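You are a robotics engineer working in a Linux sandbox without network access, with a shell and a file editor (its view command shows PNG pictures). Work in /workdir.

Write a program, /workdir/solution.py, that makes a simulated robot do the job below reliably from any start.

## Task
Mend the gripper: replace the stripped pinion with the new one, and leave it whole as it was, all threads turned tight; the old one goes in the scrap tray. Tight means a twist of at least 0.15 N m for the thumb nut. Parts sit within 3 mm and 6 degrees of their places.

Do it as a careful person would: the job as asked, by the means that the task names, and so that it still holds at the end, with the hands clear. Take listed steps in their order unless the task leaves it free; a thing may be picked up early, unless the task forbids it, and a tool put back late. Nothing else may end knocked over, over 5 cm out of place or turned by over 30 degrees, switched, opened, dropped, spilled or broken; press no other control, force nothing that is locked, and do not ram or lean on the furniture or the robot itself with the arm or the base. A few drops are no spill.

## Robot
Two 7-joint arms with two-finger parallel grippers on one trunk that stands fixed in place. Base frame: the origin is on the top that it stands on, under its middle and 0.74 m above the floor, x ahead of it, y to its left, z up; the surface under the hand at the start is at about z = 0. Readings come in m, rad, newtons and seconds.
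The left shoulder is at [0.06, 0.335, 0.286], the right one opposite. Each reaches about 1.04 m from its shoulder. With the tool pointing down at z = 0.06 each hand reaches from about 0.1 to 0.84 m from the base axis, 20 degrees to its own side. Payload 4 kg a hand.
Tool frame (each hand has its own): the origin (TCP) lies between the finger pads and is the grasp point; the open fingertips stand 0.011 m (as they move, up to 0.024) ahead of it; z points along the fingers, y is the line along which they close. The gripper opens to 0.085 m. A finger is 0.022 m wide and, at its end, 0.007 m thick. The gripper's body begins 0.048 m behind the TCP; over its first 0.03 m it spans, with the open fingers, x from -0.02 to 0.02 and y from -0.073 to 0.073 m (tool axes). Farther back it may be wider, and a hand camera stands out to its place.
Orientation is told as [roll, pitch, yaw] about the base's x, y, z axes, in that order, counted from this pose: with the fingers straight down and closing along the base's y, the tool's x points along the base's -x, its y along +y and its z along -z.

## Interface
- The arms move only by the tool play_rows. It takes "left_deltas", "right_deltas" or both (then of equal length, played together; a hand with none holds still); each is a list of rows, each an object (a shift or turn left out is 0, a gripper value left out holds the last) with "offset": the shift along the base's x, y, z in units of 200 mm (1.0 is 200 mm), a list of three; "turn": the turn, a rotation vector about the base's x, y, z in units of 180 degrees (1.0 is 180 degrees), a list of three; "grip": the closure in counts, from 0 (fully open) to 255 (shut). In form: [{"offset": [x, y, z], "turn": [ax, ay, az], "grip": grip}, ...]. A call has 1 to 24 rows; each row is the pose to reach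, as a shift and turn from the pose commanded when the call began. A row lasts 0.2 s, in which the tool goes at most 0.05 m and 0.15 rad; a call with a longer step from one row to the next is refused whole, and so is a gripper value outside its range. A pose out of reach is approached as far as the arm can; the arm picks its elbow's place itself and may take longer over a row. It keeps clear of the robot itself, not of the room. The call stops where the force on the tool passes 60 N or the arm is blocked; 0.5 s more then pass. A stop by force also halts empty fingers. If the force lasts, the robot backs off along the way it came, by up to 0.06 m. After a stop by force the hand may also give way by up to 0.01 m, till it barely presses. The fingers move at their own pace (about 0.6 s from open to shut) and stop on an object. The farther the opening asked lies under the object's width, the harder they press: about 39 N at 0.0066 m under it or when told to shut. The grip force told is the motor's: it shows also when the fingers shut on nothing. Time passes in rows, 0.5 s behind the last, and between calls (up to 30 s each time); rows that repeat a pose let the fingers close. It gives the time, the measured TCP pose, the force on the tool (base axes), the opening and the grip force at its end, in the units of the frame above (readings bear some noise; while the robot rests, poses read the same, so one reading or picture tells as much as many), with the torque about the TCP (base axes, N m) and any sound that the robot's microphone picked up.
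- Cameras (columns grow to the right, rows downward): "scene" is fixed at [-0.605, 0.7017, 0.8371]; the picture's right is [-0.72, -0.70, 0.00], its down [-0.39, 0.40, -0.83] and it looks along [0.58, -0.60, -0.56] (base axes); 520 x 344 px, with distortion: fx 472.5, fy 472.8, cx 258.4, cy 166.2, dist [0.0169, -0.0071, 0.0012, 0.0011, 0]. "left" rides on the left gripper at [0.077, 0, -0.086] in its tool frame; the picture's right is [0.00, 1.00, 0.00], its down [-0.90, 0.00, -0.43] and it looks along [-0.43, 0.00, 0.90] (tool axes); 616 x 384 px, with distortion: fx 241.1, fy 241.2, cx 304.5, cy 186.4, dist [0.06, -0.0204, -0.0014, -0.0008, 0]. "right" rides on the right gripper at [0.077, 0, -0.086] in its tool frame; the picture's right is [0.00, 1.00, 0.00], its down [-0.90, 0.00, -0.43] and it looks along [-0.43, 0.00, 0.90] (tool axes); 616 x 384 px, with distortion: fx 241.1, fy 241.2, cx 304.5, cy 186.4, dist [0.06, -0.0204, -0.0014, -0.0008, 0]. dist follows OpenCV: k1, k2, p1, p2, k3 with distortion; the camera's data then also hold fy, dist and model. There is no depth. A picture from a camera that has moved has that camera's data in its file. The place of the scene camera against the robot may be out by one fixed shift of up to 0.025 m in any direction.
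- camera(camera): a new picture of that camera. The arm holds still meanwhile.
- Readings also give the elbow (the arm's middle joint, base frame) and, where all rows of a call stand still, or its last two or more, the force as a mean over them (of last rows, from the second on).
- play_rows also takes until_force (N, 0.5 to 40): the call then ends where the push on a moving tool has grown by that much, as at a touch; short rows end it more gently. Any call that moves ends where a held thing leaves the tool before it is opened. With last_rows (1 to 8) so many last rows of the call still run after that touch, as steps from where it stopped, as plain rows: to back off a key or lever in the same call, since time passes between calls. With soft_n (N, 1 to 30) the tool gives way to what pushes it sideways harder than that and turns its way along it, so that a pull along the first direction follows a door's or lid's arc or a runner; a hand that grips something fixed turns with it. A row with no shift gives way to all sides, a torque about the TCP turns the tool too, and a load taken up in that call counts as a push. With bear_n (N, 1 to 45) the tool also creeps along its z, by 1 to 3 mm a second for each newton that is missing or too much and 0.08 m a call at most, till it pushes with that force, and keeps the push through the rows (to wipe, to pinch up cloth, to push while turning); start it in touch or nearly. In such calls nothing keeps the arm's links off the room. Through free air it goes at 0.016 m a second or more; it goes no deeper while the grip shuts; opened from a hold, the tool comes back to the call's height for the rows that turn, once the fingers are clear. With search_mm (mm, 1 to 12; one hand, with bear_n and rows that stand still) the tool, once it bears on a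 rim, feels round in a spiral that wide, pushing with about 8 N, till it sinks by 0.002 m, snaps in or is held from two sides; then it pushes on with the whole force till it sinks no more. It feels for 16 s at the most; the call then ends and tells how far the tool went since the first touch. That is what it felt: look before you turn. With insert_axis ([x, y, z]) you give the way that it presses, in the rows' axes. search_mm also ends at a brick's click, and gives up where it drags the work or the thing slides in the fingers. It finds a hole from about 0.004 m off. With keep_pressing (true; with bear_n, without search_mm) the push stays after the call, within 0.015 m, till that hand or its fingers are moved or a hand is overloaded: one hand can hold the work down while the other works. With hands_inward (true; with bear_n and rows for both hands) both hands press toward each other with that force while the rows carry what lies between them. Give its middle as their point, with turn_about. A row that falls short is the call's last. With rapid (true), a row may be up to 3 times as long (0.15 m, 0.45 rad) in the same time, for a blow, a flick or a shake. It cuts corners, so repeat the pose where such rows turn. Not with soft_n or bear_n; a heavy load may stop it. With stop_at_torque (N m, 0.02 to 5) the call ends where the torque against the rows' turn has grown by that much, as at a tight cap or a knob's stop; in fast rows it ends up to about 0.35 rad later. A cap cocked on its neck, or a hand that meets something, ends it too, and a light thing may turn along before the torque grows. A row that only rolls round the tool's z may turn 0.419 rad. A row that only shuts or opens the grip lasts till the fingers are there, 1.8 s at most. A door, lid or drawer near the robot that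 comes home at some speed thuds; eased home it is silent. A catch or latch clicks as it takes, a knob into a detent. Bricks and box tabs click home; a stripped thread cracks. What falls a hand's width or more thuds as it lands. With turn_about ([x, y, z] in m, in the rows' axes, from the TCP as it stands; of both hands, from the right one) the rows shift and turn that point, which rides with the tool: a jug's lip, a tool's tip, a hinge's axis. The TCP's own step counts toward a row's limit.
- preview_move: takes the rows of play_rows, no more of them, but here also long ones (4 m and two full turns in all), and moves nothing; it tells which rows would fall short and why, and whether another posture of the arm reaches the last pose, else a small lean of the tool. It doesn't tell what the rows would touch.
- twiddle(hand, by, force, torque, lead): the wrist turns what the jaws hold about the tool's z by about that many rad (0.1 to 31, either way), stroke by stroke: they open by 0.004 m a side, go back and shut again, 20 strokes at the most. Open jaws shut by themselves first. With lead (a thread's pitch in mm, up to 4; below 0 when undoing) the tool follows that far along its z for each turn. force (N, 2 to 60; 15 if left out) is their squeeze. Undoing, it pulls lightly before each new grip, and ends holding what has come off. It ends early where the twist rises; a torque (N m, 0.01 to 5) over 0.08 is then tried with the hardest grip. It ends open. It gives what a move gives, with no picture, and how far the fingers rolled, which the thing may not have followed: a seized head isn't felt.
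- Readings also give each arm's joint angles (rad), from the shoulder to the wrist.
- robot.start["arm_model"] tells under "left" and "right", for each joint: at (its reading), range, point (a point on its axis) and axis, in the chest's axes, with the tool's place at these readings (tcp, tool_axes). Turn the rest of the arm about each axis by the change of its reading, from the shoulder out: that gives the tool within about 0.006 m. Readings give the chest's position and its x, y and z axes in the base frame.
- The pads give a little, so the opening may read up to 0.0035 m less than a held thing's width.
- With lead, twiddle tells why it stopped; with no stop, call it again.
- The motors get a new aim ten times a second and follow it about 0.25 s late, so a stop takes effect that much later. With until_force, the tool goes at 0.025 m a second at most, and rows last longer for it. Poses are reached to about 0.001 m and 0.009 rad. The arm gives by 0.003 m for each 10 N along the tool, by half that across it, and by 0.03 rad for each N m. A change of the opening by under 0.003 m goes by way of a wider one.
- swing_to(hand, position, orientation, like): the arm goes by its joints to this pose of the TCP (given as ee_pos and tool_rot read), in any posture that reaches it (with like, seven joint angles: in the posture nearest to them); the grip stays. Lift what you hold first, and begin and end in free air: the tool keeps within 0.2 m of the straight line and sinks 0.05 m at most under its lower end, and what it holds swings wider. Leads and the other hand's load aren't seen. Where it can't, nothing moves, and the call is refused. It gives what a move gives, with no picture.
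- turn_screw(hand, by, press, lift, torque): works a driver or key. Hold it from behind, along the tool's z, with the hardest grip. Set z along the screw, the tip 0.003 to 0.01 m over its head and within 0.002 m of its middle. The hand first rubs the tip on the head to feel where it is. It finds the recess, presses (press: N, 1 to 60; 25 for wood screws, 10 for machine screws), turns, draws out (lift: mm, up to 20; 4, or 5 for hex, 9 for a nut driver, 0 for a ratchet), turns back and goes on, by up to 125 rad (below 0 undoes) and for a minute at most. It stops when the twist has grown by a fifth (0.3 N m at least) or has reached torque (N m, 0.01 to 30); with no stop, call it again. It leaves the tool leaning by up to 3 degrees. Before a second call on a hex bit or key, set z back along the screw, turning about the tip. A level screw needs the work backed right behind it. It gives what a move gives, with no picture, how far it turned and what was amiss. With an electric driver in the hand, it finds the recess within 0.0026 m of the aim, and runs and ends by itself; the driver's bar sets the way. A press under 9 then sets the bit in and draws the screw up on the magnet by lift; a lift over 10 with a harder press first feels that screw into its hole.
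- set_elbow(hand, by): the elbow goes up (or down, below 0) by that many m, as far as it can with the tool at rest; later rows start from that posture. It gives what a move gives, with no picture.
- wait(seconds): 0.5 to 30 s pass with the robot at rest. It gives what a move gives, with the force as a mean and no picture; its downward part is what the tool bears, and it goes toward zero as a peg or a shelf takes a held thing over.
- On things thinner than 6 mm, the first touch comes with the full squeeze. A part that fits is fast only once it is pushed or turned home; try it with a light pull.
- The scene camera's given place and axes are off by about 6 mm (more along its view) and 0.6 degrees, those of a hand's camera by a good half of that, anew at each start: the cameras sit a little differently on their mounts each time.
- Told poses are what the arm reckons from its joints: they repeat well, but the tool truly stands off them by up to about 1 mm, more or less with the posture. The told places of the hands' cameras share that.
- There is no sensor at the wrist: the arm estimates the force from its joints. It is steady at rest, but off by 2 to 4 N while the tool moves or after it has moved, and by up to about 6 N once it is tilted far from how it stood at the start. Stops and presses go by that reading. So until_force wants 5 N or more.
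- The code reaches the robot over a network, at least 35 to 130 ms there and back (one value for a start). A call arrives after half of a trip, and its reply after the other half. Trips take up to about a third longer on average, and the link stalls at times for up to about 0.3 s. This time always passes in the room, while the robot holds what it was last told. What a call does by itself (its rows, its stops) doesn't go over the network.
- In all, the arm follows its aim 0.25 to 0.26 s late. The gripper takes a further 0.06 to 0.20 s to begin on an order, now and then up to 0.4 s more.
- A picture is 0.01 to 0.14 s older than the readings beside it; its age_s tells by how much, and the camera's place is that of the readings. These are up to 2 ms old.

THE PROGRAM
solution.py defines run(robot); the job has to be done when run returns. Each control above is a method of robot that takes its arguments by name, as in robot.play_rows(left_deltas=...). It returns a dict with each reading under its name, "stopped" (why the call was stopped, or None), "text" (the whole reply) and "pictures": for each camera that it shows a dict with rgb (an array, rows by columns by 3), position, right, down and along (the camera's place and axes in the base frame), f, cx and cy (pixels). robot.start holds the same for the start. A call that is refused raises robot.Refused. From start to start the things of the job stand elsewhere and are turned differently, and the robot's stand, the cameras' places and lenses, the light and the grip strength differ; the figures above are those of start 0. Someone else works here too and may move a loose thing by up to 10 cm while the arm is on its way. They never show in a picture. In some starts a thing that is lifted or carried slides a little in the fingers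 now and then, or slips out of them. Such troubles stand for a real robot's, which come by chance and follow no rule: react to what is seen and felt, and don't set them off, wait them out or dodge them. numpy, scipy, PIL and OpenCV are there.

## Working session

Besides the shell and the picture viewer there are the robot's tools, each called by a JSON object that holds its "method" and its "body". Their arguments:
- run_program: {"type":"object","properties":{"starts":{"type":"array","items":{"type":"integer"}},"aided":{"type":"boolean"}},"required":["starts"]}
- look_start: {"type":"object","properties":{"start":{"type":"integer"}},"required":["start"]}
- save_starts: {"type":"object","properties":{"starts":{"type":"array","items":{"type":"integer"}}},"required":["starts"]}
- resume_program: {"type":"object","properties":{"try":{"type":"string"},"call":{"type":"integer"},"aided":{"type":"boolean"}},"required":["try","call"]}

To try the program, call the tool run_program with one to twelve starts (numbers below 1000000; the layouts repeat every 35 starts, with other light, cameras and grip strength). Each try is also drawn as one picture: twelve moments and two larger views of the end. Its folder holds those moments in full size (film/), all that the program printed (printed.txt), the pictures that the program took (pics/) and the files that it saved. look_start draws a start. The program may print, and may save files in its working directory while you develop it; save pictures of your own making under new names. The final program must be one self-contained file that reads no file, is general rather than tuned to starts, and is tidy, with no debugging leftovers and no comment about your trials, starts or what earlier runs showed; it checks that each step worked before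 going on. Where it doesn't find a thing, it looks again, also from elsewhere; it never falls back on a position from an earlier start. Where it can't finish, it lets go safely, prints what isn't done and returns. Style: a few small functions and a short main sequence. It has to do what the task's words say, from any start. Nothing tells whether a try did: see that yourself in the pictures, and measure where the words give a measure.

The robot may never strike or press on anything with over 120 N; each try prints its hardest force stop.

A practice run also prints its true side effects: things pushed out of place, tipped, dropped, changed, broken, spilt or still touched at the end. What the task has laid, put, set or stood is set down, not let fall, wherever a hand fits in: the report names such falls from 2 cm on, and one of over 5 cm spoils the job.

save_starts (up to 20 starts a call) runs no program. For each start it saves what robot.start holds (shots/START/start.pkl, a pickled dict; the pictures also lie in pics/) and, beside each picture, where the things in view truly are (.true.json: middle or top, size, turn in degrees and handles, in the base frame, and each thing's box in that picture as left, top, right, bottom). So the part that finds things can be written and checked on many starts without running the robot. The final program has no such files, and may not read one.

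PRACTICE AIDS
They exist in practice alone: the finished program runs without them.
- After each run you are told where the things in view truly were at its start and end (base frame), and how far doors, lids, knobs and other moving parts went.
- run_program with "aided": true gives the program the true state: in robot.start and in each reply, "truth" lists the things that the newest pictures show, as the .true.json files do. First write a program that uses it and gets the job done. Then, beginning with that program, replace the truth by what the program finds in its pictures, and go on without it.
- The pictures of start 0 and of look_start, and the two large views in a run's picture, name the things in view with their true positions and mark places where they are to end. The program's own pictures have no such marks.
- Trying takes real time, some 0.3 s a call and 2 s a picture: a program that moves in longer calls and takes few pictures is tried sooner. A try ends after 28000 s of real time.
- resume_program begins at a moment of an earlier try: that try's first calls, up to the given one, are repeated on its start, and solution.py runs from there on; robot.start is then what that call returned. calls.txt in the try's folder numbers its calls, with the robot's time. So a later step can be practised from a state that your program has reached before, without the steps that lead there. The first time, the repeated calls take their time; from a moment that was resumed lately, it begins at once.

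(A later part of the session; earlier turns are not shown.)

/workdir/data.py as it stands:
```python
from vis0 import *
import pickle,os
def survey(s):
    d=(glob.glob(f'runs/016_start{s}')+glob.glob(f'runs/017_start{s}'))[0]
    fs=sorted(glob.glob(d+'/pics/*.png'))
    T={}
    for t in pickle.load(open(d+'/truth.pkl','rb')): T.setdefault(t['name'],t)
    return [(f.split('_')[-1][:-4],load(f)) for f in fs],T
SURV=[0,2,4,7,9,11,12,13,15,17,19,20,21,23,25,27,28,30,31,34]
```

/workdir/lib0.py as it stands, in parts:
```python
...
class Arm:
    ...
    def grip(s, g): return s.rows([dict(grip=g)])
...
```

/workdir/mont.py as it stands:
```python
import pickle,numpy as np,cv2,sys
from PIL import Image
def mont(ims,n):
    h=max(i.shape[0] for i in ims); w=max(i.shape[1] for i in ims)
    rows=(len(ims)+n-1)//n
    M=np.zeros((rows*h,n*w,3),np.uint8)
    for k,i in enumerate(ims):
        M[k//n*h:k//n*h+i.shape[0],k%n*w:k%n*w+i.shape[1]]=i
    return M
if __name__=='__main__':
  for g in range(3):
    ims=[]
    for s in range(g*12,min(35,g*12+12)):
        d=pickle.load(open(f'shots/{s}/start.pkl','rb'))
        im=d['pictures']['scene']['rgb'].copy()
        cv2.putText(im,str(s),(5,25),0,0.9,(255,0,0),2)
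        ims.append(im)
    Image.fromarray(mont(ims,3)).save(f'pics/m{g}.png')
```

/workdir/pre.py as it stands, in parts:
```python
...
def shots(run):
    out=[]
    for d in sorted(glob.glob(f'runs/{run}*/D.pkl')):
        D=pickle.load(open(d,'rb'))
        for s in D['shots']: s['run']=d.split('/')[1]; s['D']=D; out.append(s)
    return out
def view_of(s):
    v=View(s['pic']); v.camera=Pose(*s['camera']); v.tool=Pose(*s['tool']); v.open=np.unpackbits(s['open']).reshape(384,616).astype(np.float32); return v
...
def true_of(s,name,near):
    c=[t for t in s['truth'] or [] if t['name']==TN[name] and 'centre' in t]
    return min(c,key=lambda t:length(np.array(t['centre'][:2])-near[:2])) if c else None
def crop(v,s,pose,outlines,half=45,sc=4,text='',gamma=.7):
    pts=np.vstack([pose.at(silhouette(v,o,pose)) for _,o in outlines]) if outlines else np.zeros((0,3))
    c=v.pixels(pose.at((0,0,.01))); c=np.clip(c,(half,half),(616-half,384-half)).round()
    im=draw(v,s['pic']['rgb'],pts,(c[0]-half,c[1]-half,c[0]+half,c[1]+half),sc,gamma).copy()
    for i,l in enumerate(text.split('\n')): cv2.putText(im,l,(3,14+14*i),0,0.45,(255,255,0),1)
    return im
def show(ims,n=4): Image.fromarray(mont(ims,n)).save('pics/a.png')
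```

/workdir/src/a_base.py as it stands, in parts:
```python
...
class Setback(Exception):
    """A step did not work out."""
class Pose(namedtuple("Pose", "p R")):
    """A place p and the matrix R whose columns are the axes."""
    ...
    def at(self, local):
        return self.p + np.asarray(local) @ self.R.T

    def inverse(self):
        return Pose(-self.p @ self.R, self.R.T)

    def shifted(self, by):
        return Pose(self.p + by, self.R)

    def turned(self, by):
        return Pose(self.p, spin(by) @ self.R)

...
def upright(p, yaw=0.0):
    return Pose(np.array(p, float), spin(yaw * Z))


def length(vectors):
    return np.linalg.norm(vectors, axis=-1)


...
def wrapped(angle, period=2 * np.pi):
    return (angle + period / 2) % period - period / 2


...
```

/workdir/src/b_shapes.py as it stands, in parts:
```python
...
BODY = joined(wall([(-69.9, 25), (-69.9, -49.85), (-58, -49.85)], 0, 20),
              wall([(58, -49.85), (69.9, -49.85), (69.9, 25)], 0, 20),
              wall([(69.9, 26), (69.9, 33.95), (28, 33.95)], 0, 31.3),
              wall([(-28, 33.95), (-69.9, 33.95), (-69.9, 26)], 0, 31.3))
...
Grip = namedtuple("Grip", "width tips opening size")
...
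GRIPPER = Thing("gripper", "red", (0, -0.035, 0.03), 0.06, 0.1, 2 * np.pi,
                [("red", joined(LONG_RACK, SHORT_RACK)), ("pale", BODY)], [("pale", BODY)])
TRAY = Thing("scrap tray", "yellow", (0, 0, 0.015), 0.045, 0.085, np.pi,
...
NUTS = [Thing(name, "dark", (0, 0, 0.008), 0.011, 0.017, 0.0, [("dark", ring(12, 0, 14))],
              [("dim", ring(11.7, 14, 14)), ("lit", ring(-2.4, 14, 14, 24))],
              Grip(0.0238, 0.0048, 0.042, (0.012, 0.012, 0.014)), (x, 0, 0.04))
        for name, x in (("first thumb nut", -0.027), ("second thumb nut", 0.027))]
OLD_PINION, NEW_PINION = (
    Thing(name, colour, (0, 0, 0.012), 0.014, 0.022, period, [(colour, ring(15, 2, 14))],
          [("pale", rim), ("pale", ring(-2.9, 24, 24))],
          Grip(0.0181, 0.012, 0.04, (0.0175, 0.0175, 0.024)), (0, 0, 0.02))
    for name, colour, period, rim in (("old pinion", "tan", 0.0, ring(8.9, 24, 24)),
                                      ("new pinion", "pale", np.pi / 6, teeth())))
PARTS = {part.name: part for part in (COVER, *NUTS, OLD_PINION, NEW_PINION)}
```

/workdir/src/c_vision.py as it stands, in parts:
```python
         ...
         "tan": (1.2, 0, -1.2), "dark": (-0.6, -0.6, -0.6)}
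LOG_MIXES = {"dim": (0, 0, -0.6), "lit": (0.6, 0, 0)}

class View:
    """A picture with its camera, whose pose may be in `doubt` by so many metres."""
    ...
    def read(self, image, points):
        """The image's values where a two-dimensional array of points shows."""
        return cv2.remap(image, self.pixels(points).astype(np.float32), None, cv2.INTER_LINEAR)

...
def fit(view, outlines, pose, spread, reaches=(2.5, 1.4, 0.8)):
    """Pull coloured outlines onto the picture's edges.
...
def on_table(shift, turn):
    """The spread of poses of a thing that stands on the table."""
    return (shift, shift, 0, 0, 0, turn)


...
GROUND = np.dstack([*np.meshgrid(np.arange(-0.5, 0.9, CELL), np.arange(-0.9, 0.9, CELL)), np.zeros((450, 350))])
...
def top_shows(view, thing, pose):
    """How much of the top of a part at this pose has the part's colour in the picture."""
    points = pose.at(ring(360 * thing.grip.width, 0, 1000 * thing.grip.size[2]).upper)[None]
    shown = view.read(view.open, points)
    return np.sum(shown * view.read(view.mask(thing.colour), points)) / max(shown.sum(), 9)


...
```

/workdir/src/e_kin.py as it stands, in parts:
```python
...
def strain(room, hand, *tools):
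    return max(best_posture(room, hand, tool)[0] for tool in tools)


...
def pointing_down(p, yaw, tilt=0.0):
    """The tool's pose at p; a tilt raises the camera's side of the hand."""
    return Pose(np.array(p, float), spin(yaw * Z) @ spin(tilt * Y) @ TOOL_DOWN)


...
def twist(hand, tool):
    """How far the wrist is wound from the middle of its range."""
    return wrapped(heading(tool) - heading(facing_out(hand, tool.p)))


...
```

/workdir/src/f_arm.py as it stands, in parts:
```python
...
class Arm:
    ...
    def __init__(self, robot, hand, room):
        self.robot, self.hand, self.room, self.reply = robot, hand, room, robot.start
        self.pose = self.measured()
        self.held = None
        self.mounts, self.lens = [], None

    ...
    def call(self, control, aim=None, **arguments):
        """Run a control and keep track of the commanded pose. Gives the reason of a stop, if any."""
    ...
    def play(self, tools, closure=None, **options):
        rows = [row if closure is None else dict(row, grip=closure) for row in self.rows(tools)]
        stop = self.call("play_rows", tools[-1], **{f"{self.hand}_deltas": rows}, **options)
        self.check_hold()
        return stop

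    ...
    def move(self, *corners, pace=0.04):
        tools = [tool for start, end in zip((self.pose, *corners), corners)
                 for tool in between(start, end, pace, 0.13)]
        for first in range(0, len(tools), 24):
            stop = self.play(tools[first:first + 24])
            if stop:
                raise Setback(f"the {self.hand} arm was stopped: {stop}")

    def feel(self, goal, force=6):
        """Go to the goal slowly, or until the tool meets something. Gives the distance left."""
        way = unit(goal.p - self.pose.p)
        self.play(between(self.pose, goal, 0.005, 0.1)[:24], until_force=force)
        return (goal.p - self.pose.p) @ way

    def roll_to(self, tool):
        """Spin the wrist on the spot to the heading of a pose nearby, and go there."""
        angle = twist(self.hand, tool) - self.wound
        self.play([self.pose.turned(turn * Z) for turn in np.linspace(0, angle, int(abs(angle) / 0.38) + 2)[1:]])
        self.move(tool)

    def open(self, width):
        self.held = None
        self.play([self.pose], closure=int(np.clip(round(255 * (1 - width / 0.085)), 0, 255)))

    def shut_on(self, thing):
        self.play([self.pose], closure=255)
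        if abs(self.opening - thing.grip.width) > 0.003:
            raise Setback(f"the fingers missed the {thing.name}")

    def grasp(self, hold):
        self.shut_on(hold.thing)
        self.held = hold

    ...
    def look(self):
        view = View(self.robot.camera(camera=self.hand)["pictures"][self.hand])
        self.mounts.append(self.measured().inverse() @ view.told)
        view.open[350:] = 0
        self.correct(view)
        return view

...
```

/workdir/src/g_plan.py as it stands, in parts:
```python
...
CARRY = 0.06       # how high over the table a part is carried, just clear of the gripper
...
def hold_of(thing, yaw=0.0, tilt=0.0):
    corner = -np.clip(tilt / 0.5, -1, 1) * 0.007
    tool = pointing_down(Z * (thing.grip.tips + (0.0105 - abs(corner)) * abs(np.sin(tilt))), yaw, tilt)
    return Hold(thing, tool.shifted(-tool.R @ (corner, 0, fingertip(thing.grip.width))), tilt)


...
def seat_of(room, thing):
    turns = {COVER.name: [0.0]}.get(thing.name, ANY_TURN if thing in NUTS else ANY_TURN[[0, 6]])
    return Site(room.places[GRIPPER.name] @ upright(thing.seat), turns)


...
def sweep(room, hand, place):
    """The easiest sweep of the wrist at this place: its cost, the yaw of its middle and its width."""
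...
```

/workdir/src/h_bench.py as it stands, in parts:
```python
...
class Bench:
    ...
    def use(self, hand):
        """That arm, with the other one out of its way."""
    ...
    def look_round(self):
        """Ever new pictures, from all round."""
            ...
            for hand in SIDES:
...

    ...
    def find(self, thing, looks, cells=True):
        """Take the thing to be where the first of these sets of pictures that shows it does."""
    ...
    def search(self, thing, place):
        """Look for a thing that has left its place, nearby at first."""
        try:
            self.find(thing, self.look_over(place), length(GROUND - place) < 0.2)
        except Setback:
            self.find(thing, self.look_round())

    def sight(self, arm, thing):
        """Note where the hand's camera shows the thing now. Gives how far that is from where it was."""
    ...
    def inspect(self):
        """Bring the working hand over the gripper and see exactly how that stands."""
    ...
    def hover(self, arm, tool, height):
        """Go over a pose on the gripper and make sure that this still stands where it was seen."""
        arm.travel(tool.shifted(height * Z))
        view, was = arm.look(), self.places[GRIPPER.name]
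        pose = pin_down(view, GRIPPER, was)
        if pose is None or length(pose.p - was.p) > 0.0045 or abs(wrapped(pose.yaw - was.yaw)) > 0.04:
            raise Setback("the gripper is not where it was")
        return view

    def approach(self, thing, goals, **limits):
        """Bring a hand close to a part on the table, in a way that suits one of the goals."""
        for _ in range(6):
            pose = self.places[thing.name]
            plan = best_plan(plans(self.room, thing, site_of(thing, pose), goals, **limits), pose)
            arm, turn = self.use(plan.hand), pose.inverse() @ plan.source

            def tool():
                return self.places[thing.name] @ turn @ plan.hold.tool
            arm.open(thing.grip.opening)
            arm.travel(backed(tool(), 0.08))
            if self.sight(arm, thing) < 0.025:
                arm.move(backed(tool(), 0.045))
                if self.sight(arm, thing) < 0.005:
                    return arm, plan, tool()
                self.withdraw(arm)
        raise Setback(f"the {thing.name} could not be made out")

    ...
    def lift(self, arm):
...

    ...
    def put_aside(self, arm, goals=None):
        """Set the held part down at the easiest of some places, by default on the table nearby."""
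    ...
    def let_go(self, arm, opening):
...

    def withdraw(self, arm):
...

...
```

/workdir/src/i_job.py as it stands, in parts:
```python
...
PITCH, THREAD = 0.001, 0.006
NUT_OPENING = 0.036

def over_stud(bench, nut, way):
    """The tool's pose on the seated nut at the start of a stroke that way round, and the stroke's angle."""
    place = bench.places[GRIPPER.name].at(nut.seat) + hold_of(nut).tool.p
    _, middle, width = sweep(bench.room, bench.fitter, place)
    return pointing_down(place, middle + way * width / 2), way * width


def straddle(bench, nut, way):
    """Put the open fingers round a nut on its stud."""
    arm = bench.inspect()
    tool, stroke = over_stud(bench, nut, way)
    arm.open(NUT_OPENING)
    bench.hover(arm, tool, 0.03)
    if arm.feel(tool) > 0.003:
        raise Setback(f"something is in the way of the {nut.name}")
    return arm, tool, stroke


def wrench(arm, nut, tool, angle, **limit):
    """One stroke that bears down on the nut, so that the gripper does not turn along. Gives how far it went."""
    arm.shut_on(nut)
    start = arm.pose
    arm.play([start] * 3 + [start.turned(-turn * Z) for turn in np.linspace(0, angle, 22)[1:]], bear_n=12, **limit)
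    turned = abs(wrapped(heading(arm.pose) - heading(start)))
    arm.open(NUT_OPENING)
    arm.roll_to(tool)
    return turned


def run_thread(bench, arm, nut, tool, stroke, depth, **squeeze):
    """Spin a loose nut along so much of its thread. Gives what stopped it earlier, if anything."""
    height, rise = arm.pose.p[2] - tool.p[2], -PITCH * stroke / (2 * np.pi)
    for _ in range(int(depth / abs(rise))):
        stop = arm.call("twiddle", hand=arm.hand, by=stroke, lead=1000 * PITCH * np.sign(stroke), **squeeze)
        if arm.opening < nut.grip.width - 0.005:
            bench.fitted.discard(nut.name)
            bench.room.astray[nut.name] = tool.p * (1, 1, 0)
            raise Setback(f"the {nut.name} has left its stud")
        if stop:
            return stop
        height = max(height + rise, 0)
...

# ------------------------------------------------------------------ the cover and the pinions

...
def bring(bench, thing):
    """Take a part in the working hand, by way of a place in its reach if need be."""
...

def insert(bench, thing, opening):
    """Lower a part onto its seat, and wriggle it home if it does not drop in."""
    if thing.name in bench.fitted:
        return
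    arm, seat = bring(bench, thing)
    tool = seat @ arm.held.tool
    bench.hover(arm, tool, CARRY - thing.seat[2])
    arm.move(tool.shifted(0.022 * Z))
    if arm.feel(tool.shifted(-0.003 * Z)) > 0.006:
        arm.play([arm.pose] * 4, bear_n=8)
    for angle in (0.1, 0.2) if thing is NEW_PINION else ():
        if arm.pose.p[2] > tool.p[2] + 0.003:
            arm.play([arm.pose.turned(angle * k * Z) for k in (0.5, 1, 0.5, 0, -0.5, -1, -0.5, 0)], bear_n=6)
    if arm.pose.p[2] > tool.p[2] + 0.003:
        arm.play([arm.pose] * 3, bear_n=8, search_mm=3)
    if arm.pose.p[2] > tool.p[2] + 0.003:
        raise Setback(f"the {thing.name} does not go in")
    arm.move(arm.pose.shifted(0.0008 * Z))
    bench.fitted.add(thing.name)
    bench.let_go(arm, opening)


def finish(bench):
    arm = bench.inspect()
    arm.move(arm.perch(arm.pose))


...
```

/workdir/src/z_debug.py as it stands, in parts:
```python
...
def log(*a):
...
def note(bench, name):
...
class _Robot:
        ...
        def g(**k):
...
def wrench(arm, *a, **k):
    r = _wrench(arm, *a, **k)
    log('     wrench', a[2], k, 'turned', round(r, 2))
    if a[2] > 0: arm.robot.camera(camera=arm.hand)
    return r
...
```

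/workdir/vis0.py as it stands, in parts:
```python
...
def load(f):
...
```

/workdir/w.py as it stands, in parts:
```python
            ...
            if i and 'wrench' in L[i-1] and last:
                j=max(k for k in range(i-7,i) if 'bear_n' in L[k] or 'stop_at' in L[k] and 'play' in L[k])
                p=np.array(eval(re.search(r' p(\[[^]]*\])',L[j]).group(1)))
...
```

```bash
cd /workdir && grep -A13 "#365 " runs/023_start2/log.txt | grep -v ' pic ' | cut -c1-215; grep -A14 "#490 " runs/023_start2/log.txt | grep -v ' pic '| cut -c1-215; cat > t.py <<'E'
from pre import *
S=shots('023')
ims=[]
for s in S:
    if s['held'] and 'nut' in s['held'][0] and s['run'] in ('023_start2','023_start20'):
        name,ht=s['held']; P=Pose(*s['tool'])@Pose(*ht).inverse()
        t=true_of(s,name,P.p); v=view_of(s)
        d=(np.array(t['centre'])-P.at((0,0,.007)))@Pose(*s['tool']).R
        print(s['run'],s['n'],name,(d*1000).round(1),t.get('tilt'),round(s['opening'],4))
        ims.append(crop(v,s,P,PARTS[name].fine,half=46,sc=3,text=f"{s['run'][4:]} #{s['n']}",gamma=.45))
    if s['run']=='023_start12' and s['n']==25:
        v=view_of(s); g=Pose(*s['places']['gripper']); p,sh=fit(v,GRIPPER.fine,g,on_table(.005,.1)); print(p.p-g.p,p.yaw-g.yaw,sh)
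        im=crop(v,s,p,GRIPPER.fine,half=138,sc=1); im[v.open[:276,:276]<-1]=0; ims.append(im)
show(ims,5)
E
python3 t.py
```

```text
  #366 t884.7 play_ l  p[0.3045, 0.4565, 0.0681] r[-0.002, -0.004, -1.119] w0.0236 F[-1.3, -0.8, 2.9] Mz-0.14 q7 -0.785 
  #367 t891.8 play_ l {'bear_n': 12, 'stop_at_torque': 0.33} p[0.3047, 0.4578, 0.0643] r[0.005, 0.0, -1.731] w0.0232 F[1.0, 0.5, 2.8] Mz-0.15 q7 -0.321 {'stopped': 'stopped in row 23 (left hand): the torque grew by 
  #368 t892.8 play_ l  p[0.3055, 0.4582, 0.0645] r[0.009, 0.002, -1.732] w0.036 F[4.1, -0.3, 0.7] Mz-0.33 q7 -0.318 
  #369 t893.8 play_ l  p[0.3041, 0.4574, 0.0651] r[0.002, 0.003, -1.124] w0.036 F[0.0, 1.5, 4.0] Mz-0.67 q7 -0.757 
  #370 t894.5 play_ l  p[0.3042, 0.4568, 0.0671] r[0.005, 0.002, -1.117] w0.036 F[-0.2, 0.2, -5.9] Mz-0.26 q7 -0.77 
     wrench 0.7 {'stop_at_torque': 0.33} turned 0.61
  #372 t895.7 play_ l  p[0.303, 0.4562, 0.0684] r[-0.005, -0.002, -1.116] w0.024 F[-3.2, -1.9, 0.2] Mz-0.19 q7 -0.782 
  #373 t899.4 play_ l {'bear_n': 12, 'stop_at_torque': 0.2} p[0.3042, 0.4568, 0.0657] r[0.0, -0.001, -1.419] w0.0232 F[0.5, -0.4, -0.7] Mz-0.1 q7 -0.545 {'stopped': 'stopped in row 14 (left hand): the torque grew by
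  #374 t900.5 play_ l  p[0.3045, 0.4571, 0.066] r[0.002, -0.001, -1.419] w0.0364 F[2.5, 1.2, -0.8] Mz-0.07 q7 -0.545 
  #375 t901.5 play_ l  p[0.3033, 0.4567, 0.0667] r[-0.003, 0.0, -1.117] w0.036 F[0.0, 1.4, 3.4] Mz-0.08 q7 -0.752 
  #376 t902.3 play_ l  p[0.3046, 0.4573, 0.0675] r[-0.002, -0.002, -1.118] w0.036 F[0.7, 0.1, -0.5] Mz-0.09 q7 -0.754 
     wrench 0.7 {'stop_at_torque': 0.2} turned 0.3
  #491 t1165.1 play_ l  p[0.2503, 0.4419, 0.0682] r[-0.002, -0.003, -1.119] w0.0236 F[0.1, -1.0, -1.5] Mz-0.1 q7 -2.079 
  #492 t1170.0 play_ l {'bear_n': 12, 'stop_at_torque': 0.2} p[0.2506, 0.4417, 0.0659] r[-0.001, 0.002, -1.679] w0.0232 F[-0.7, -0.7, -1.8] Mz0.0 q7 -1.696 {'stopped': 'stopped in row 22 (left hand): the torque grew
  #493 t1170.9 play_ l  p[0.25, 0.4418, 0.0654] r[-0.008, 0.004, -1.681] w0.0355 F[-2.9, -0.5, -3.5] Mz-0.07 q7 -1.703 
  #494 t1171.9 play_ l  p[0.2516, 0.4427, 0.0653] r[-0.002, 0.002, -1.122] w0.036 F[-0.4, 0.7, -3.6] Mz-0.06 q7 -2.11 
  #495 t1172.6 play_ l  p[0.2506, 0.4427, 0.0687] r[-0.002, 0.002, -1.124] w0.036 F[1.3, -0.6, -2.8] Mz-0.17 q7 -2.089 
     wrench 0.7 {'stop_at_torque': 0.2} turned 0.56
  #497 t1173.8 play_ l  p[0.254, 0.444, 0.0693] r[0.007, 0.002, -1.124] w0.0232 F[4.2, 0.5, -0.6] Mz-0.19 q7 -2.089 
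  #498 t1180.0 play_ l {'bear_n': 12, 'stop_at_torque': 0.2} p[0.2487, 0.4444, 0.0687] r[-0.005, 0.005, -2.212] w0.0232 F[-3.8, 5.8, 13.1] Mz-0.01 q7 -1.3 
  #499 t1181.3 play_ l  p[0.2484, 0.4444, 0.0686] r[-0.007, 0.005, -2.211] w0.0364 F[0.1, 0.3, -0.6] Mz-0.11 q7 -1.299 
  #500 t1183.2 play_ l  p[0.251, 0.442, 0.0658] r[-0.002, -0.005, -1.118] w0.036 F[0.6, -4.3, 1.3] Mz-0.2 q7 -2.251 
  #501 t1183.9 play_ l  p[0.25, 0.4425, 0.0668] r[0.004, 0.001, -1.11] w0.0364 F[-0.5, -1.6, -0.7] Mz-0.08 q7 -2.321 
     wrench 1.1 {'stop_at_torque': 0.2} turned 1.09
[0.   0.01 0.  ] -0.0011180159511590126 0.8514851485148515
023_start2 246 first thumb nut [-0.9 -0.3 -5.6] 0 0.0232
023_start2 269 first thumb nut [ 0.4  0.2 -5.2] 1 0.0228
023_start2 292 first thumb nut [-0.8 -0.7 -0.1] 0 0.0232
023_start2 429 second thumb nut [ 0.9 -0.2 -1.5] 1 0.0232
023_start20 284 first thumb nut [-0.4 -0.2  0.1] 2 0.0239
023_start20 406 second thumb nut [-0.9 -0.4 -2.6] 0 0.0232
023_start20 429 second thumb nut [-0.5 -0.3 -3.9] 0 0.0232
023_start20 452 second thumb nut [ 0.5 -0.2 -0.6] 1 0.0232
```

View /workdir/pics/a.png

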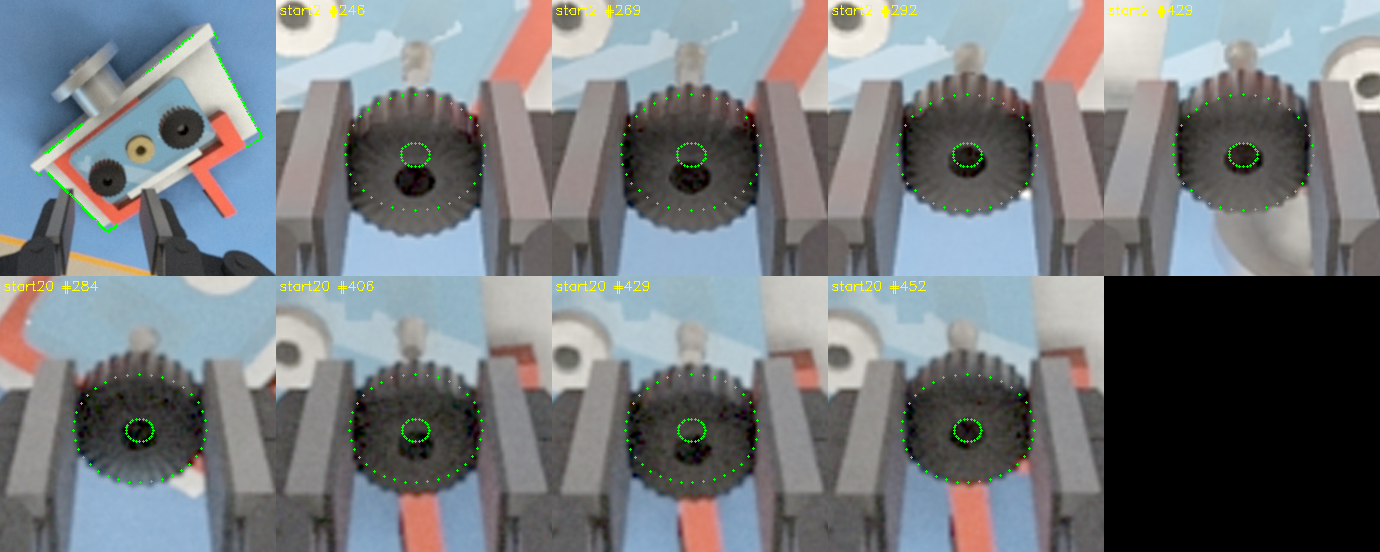

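```bash
cd /workdir && for s in 7 17 30; do echo "--- $s"; grep -v ' pic ' runs/023_start$s/log.txt | grep -m2 -B4 "REFUSED" | cut -c1-200; done; head -c 600 runs/023_start7/calls.txt
```

```text
--- 7
  #104 t369.5 swing l  p[0.1963, 0.163, 0.4202] r[0.001, 0.0, 2.239] w0.0853 F[-1.1, -0.7, -0.1] Mz-0.04 q7 0.017 
  #107 t372.2 play_ l  p[0.1965, 0.163, 0.4201] r[0.001, 0.0, 2.239] w0.0421 F[-1.1, -0.6, -0.6] Mz-0.02 q7 0.017 
  #108 t374.6 swing l  p[0.0691, 0.1524, 0.4214] r[-0.002, 0.0, 1.608] w0.0421 F[-0.4, -1.0, -3.1] Mz-0.03 q7 0.037 
  #109 t376.9 swing l  p[-0.024, 0.2112, 0.4202] r[0.0, 0.002, 0.972] w0.0421 F[0.3, -1.1, -3.4] Mz-0.08 q7 0.042 
  REFUSED swing_to it found no way there; nothing moved
--
  #144 t446.7 swing r  p[0.2615, -0.4831, 0.4238] r[-0.009, 0.005, 2.513] w0.0421 F[-0.8, -0.5, 1.0] Mz-0.02 q7 0.017 
  #145 t449.8 swing r  p[0.2634, -0.2632, 0.4253] r[-0.003, -0.002, -2.798] w0.0421 F[0.0, -0.8, 0.7] Mz0.14 q7 0.021 
  #146 t453.1 swing r  p[0.1059, -0.1584, 0.4241] r[-0.003, 0.002, -1.819] w0.0421 F[2.2, -0.7, 0.8] Mz0.02 q7 -0.002 
  #147 t456.0 swing r  p[-0.0393, -0.2224, 0.42] r[0.005, 0.001, -0.848] w0.0421 F[0.8, 1.2, 2.1] Mz-0.07 q7 0.038 
  REFUSED swing_to it found no way there; nothing moved
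--- 17
  #137 t224.8 play_ r  p[0.0516, -0.6149, 0.4197] r[-0.003, -0.002, 1.545] w0.042 F[0.1, 1.6, 2.8] Mz-0.07 q7 0.005 
  #138 t228.7 swing r  p[0.2793, -0.4301, 0.4248] r[-0.004, -0.001, 2.742] w0.042 F[1.1, 0.1, 3.0] Mz-0.12 q7 0.028 
  #139 t232.3 swing r  p[0.1966, -0.1973, 0.4246] r[-0.002, -0.002, -2.348] w0.042 F[0.9, 0.1, 1.0] Mz-0.06 q7 0.033 
  #140 t235.9 swing r  p[-0.0002, -0.1978, 0.4201] r[-0.001, -0.002, -1.157] w0.042 F[2.1, 0.8, 0.9] Mz0.07 q7 0.037 
  REFUSED swing_to it found no way there; nothing moved
--
  #161 t274.1 play_ r  p[0.0517, -0.6145, 0.4202] r[-0.005, 0.0, 1.546] w0.042 F[1.1, 0.2, 2.0] Mz-0.06 q7 0.003 
  #162 t277.9 swing r  p[0.2785, -0.4299, 0.4251] r[-0.01, 0.005, 2.742] w0.042 F[-0.8, 0.7, 1.7] Mz0.0 q7 0.023 
  #163 t281.4 swing r  p[0.1973, -0.1985, 0.4251] r[-0.004, 0.0, -2.352] w0.042 F[2.2, 0.1, 2.1] Mz-0.05 q7 0.024 
  #164 t285.0 swing r  p[0.0004, -0.1978, 0.42] r[0.003, 0.0, -1.16] w0.042 F[0.8, 1.8, 1.9] Mz0.09 q7 0.037 
  REFUSED swing_to it found no way there; nothing moved
--- 30
  #154 t305.3 swing r  p[0.2618, -0.4824, 0.4237] r[-0.007, -0.002, 2.52] w0.0419 F[0.1, 0.6, -0.1] Mz-0.03 q7 0.019 
  #155 t308.4 swing r  p[0.2638, -0.2623, 0.4254] r[-0.002, -0.004, -2.796] w0.0419 F[0.5, 1.2, -1.9] Mz-0.01 q7 0.021 
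  #156 t311.7 swing r  p[0.1061, -0.1581, 0.4237] r[0.002, -0.002, -1.822] w0.0419 F[1.1, 1.3, -0.6] Mz-0.14 q7 -0.007 
  #157 t314.6 swing r  p[-0.0392, -0.2223, 0.42] r[0.002, 0.0, -0.847] w0.0419 F[1.8, 2.3, -0.4] Mz-0.02 q7 0.044 
  REFUSED swing_to it found no way there; nothing moved
--
  #214 t411.2 swing l  p[0.0762, 0.5346, 0.3996] r[0.042, 0.007, -0.939] w0.0422 F[-0.4, 0.4, -0.7] Mz-0.01 q7 -1.108 
  #215 t414.5 swing l  p[0.2339, 0.377, 0.4109] r[0.038, 0.023, -2.462] w0.0422 F[1.8, -0.1, -1.3] Mz0.06 q7 -0.742 
  #216 t417.5 swing l  p[0.14, 0.1954, 0.4169] r[0.01, 0.024, 2.299] w0.0422 F[-0.1, 0.6, 0.7] Mz0.08 q7 -0.342 
  #217 t420.6 swing l  p[-0.0481, 0.2304, 0.4201] r[-0.002, 0.002, 0.77] w0.0422 F[1.2, 0.1, -1.5] Mz0.01 q7 0.042 
  REFUSED swing_to it found no way there; nothing moved
1 0.1 s camera
2 0.3 s camera
3 0.4 s camera
4 1.6 s play_rows
5 2.6 s play_rows
6 11.6 s swing_to
7 11.7 s camera
8 17.9 s swing_to
9 18.0 s camera
10 20.6 s swing_to
11 20.7 s camera
12 23.3 s swing_to
13 23.4 s camera
14 23.8 s camera
15 37.5 s swing_to
16 40.6 s swing_to
17 43.8 s swing_to
18 47.4 s swing_to
19 47.5 s preview_move
20 49.5 s play_rows
21 49.5 s camera
22 51.1 s play_rows
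23 51.2 s preview_move
24 53.8 s play_rows
25 53.9 s camera
26 55.8 s play_rows
27 57.0 s play_rows
28 62.4 s play_rows
29 64.3 s play_rows
30 65.8 s play_rows
31 66.6 s play_rows
32 78.2 s twiddle
33 81.1 
```

```bash
cd /workdir && cat > t.py <<'E'
from pre import *
S=shots('021')+shots('023')
LOG_MIXES.update(n1=(0.7,0,-0.7),n2=(0.8,0,-0.6))
res={}; tops=[]
for s in S:
    if 'gripper' in s['places'] and s['truth']:
        g=Pose(*s['places']['gripper']); v=view_of(s)
        t=true_of(s,'gripper',g.p)
        if t is None or length((v.tool.p-g.p)[:2])>0.04 or not .07<v.tool.p[2]<.12: continue
        tp=np.array(t['centre']); T=upright(tp*(1,1,0),np.radians(t['yaw']))@upright((0,-.0065,0))
        if length(T.p-g.p)>.003: continue
        insp='spot' in s and not s['held']
        for c in ('pale','n1','n2'):
            p,sh=fit(v,[(c,BODY)],g,on_table(.005,.1))
            res.setdefault((insp,c),[]).append([*(p.inverse().at(tp)[:2]*1000),np.degrees(wrapped(p.yaw-np.radians(t['yaw']))),sh])
        if insp:
            for nut in NUTS:
                seat=T@upright(nut.seat); n=true_of(s,nut.name,seat.p)
                there=n is not None and length((n['centre']-seat.p)[:2])<.004
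                tops.append((there,top_shows(v,nut,seat.shifted(.002*Z))))
for k,a in sorted(res.items()):
    a=np.array(a); m=np.median(a,0); print(k,len(a),'med',m,'sd',a.std(0),'max',np.abs(a-m).max(0))
tops=np.array(tops); print(np.sort(tops[tops[:,0]>0,1])[:8],np.sort(tops[tops[:,0]==0,1])[-8:])
E
python3 t.py
```

```text
(False, 'n1') 83 med [-0.42  6.25 -0.03  1.  ] sd [0.75 0.77 0.29 0.02] max [2.06 4.87 0.59 0.09]
(False, 'n2') 83 med [-0.37  6.4  -0.06  1.  ] sd [0.7  0.55 0.29 0.02] max [1.91 1.3  0.75 0.09]
(False, 'pale') 83 med [-0.32  6.6  -0.07  1.  ] sd [0.97 0.94 0.31 0.03] max [4.36 4.83 0.65 0.15]
(True, 'n1') 118 med [-0.36  6.08 -0.05  1.  ] sd [0.87 0.55 0.32 0.01] max [2.   1.67 0.76 0.04]
(True, 'n2') 118 med [-0.34  6.18 -0.04  1.  ] sd [0.84 0.54 0.32 0.  ] max [1.94 1.67 0.76 0.01]
(True, 'pale') 118 med [-0.25  6.47 -0.06  1.  ] sd [0.79 0.53 0.32 0.  ] max [1.74 1.63 0.71 0.  ]
[0.96 0.96 0.97 0.97 0.98 0.98 0.99 0.99] [0.01 0.01 0.02 0.03 0.03 0.04 0.05 0.06]
```

```bash
cd /workdir && python3 - <<'E'
def sub(path, old, new):
    s=open(path).read()
    assert s.count(old)==1,(path,old,s.count(old))
    open(path,'w').write(s.replace(old,new))
b='src/b_shapes.py'
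s=open(b).read().replace('69.9','70.2').replace('49.85','50.15').replace('33.95','34.25'); open(b,'w').write(s)
sub(b,'[("pale", BODY)])','[("neutral", BODY)])')
sub(b,'Grip(0.0238, 0.0048,','Grip(0.0238, 0.006,')
sub('src/c_vision.py','"lit": (0.6, 0, 0)}','"lit": (0.6, 0, 0), "neutral": (0.8, 0, -0.6)}')
f='src/f_arm.py'
sub(f,'self.mounts, self.lens = [], None','self.mounts, self.lens, self.view = [], None, None')
sub(f,'''        view = View(self.robot.camera(camera=self.hand)["pictures"][self.hand])
''','''        self.view = view = View(self.robot.camera(camera=self.hand)["pictures"][self.hand])
''')
h='src/h_bench.py'
sub(h,'''            self.find(thing, self.look_round())

''','''            self.find(thing, self.look_round(), length(GROUND - place) < 0.45)

''')
sub(h,'''            arm, turn = self.use(plan.hand), pose.inverse() @ plan.source
''','''            if plan.cost > 10:
                self.blanks += 2 * [(thing.name, pose.p)]
                self.search(thing, self.places[GRIPPER.name].p)
                continue
            arm, turn = self.use(plan.hand), pose.inverse() @ plan.source
''')
sub(h,'''            raise Setback("the gripper is not where it was")
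        return view
''','''            raise Setback("the gripper is not where it was")
''')
s=open('src/i_job.py').read()
a=s.index('def over_stud'); z=s.index('# ------------------------------------------------------------------ the cover and the pinions')
s=s[:a]+'''def over_stud(bench, nut, way):
    """The tool's pose on the seated nut at the start of a long stroke that way round, and the stroke's angle."""
    place = bench.places[GRIPPER.name].at(nut.seat) + hold_of(nut).tool.p
    _, middle, width = sweep(bench.room, bench.fitter, place)
    return pointing_down(place, middle + way * width / 2), way * width


def straddle(bench, nut):
    """Put the open fingers round a nut on its stud, across the cover, where they pass the pinion's hub."""
    arm = bench.inspect()
    seat = seat_of(bench.room, nut).pose
    if top_shows(arm.view, nut, seat.shifted(0.002 * Z)) < 0.4:
        bench.fitted.discard(nut.name)
        bench.room.astray[nut.name] = seat.p * (1, 1, 0)
        raise Setback(f"the {nut.name} has left its stud")
    tool = min((seat @ hold_of(nut, end).tool for end in (0, np.pi)),
               key=lambda tool: strain(bench.room, arm.hand, tool.turned(0.6 * Z), tool, tool.turned(-0.6 * Z))
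               + max(abs(twist(arm.hand, tool)) - 1.6, 0))
    arm.open(NUT_OPENING)
    bench.hover(arm, tool, 0.03)
    if arm.feel(tool) > 0.003:
        raise Setback(f"something is in the way of the {nut.name}")
    return arm, tool


def wrench(arm, nut, tool, angle, **limit):
    """A short stroke about a pose, bearing down so that the gripper stays put. Gives its stop, if any."""
    arm.roll_to(tool.turned(angle / 2 * Z))
    arm.shut_on(nut)
    turns = np.r_[0, 0, np.linspace(0, angle, int(abs(angle) / 0.055) + 1)]
    stop = arm.play([arm.pose.turned(-turn * Z) for turn in turns], bear_n=12, **limit)
    arm.open(NUT_OPENING)
    arm.move(arm.pose.shifted(0.01 * Z))
    return stop


def run_thread(arm, nut, tool, stroke, depth, **squeeze):
    """Spin a loose nut along so much of its thread, or until it comes off or down. Gives the last stop."""
    height, left, stop = arm.pose.p[2] - tool.p[2], depth / PITCH * 2 * np.pi, ""
    for _ in range(50):
        by = np.sign(stroke) * min(abs(stroke), left)
        earlier, stop = stop, arm.call("twiddle", hand=arm.hand, by=by, lead=1000 * PITCH * np.sign(by), **squeeze)
        if arm.opening < nut.grip.width - 0.005:
            raise Setback(f"the fingers lost the {nut.name}")
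        rolled = arm.reply.get("fingers rolled", 0)
        left, height = left - abs(rolled), max(height - PITCH * rolled / (2 * np.pi), 0)
        if "come off" in stop or (stop and earlier) or left < 0.3:
            break
        arm.roll_to(tool.shifted(height * Z))
    return stop


def unscrew(bench, nut):
    if nut.name in bench.fitted:
        arm, across = straddle(bench, nut)
        wrench(arm, nut, across, -1.1)
        tool, stroke = over_stud(bench, nut, -1)
        arm.roll_to(tool)
        if "come off" not in run_thread(arm, nut, tool, stroke, 1.6 * THREAD, force=18):
            raise Setback(f"the {nut.name} does not come off")
        arm.grasp(hold_of(nut))
        bench.lift(arm)
        bench.put_aside(arm)


def sits_right(view, hold):
    """Whether the picture shows the held part where the fingers took it."""
    pose, view.open[:] = view.tool @ hold.tool.inverse(), 1
    seen, share = fit(view, hold.thing.fine, pose, on_table(0.005, 0))
    note(None, f"in hand {((seen.p - pose.p) @ view.tool.R * 1000).round(1)} {share:.2f}")
    return length(seen.p - pose.p) < 0.002


def screw_on(bench, nut):
    """Put the nut on its stud and spin it nearly home."""
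    arm, _ = bring(bench, nut)
    tool, stroke = over_stud(bench, nut, 1)
    bench.hover(arm, tool, CARRY - nut.seat[2])
    if not sits_right(arm.view, arm.held):
        raise Setback(f"the {nut.name} has slid in the fingers")
    if arm.feel(tool.shifted((THREAD - 0.003) * Z), force=5) > 0.006:
        raise Setback(f"the {nut.name} does not go on its stud")
    arm.held = None
    bench.fitted.add(nut.name)
    run_thread(arm, nut, tool, stroke, 0.97 * THREAD, force=8, torque=0.05)
    bench.withdraw(arm)


def tighten(bench, nut):
    """Turn the nut hard until it resists several trial strokes in a row, since the torque reads noisily."""
    if nut.name not in bench.fitted:
        screw_on(bench, nut)
    arm, tool = straddle(bench, nut)
    for count in range(16):
        wrench(arm, nut, tool, 1.1, stop_at_torque=0.33)
        if count and all(wrench(arm, nut, tool, 0.35, stop_at_torque=0.22) for _ in range(4)):
            return bench.withdraw(arm)
    raise Setback(f"the {nut.name} does not get tight")


'''+s[z:]
a=s.index('def insert('); z=s.index('def finish')
s=s[:a]+'''def wriggles(arm, thing):
    """Ever stronger ways to coax a part into its seat, each after it was felt not to have gone in."""
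    yield
    yield arm.play([arm.pose] * 4, bear_n=8)
    for angle in (0.1, 0.2) if thing is NEW_PINION else ():
        yield arm.play([arm.pose.turned(angle * k * Z) for k in (0.5, 1, 0.5, 0, -0.5, -1, -0.5, 0)], bear_n=6)
    yield arm.play([arm.pose] * 3, bear_n=8, search_mm=3)


def insert(bench, thing, opening):
    if thing.name in bench.fitted:
        return
    arm, seat = bring(bench, thing)
    tool = seat @ arm.held.tool
    bench.hover(arm, tool, CARRY - thing.seat[2])
    arm.move(tool.shifted(0.022 * Z))
    for _ in wriggles(arm, thing):
        short = arm.feel(arm.pose.shifted((tool.p[2] - 0.008 - arm.pose.p[2]) * Z)) - 0.008
        note(None, f"short {short * 1000:.1f}")
        if short < 0.0025:
            arm.move(arm.pose.shifted(0.0008 * Z))
            bench.fitted.add(thing.name)
            return bench.let_go(arm, opening)
    raise Setback(f"the {thing.name} does not go in")


'''+s[z:]
open('src/i_job.py','w').write(s)
sub('src/z_debug.py',"log('     wrench', a[2], k, 'turned', round(r, 2))","log('     wrench', a[2], k)")
E
sed -i "s/range(i-7,i)/range(i-5,i)/" w.py
cat > t.py <<'E'
from pre import *
S=shots('021')+shots('023')
res={}
for s in S:
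    if 'gripper' in s['places'] and s['truth']:
        g=Pose(*s['places']['gripper']); v=view_of(s)
        t=true_of(s,'gripper',g.p)
        if t is None or length((v.tool.p-g.p)[:2])>0.04 or not .07<v.tool.p[2]<.12: continue
        tp=np.array(t['centre']); T=upright(tp*(1,1,0),np.radians(t['yaw']))@upright((0,-.0065,0))
        if length(T.p-g.p)>.003: continue
        insp='spot' in s and not s['held']
        p,sh=fit(v,GRIPPER.fine,g,on_table(.005,.1))
        res.setdefault(insp,[]).append([*(p.inverse().at(tp)[:2]*1000),np.degrees(wrapped(p.yaw-np.radians(t['yaw']))),sh])
for k,a in sorted(res.items()):
    a=np.array(a); m=np.median(a,0); print(k,len(a),'med',m,'sd',a.std(0),'max',np.abs(a-m).max(0))
E
python3 t.py; ./build.sh
```

```text
False 83 med [-0.32  6.57 -0.1   1.  ] sd [0.62 0.52 0.29 0.02] max [1.5  1.24 0.62 0.07]
True 118 med [-0.23  6.41 -0.05  1.  ] sd [0.79 0.54 0.32 0.  ] max [1.8  1.66 0.71 0.02]
1476 solution.py
```

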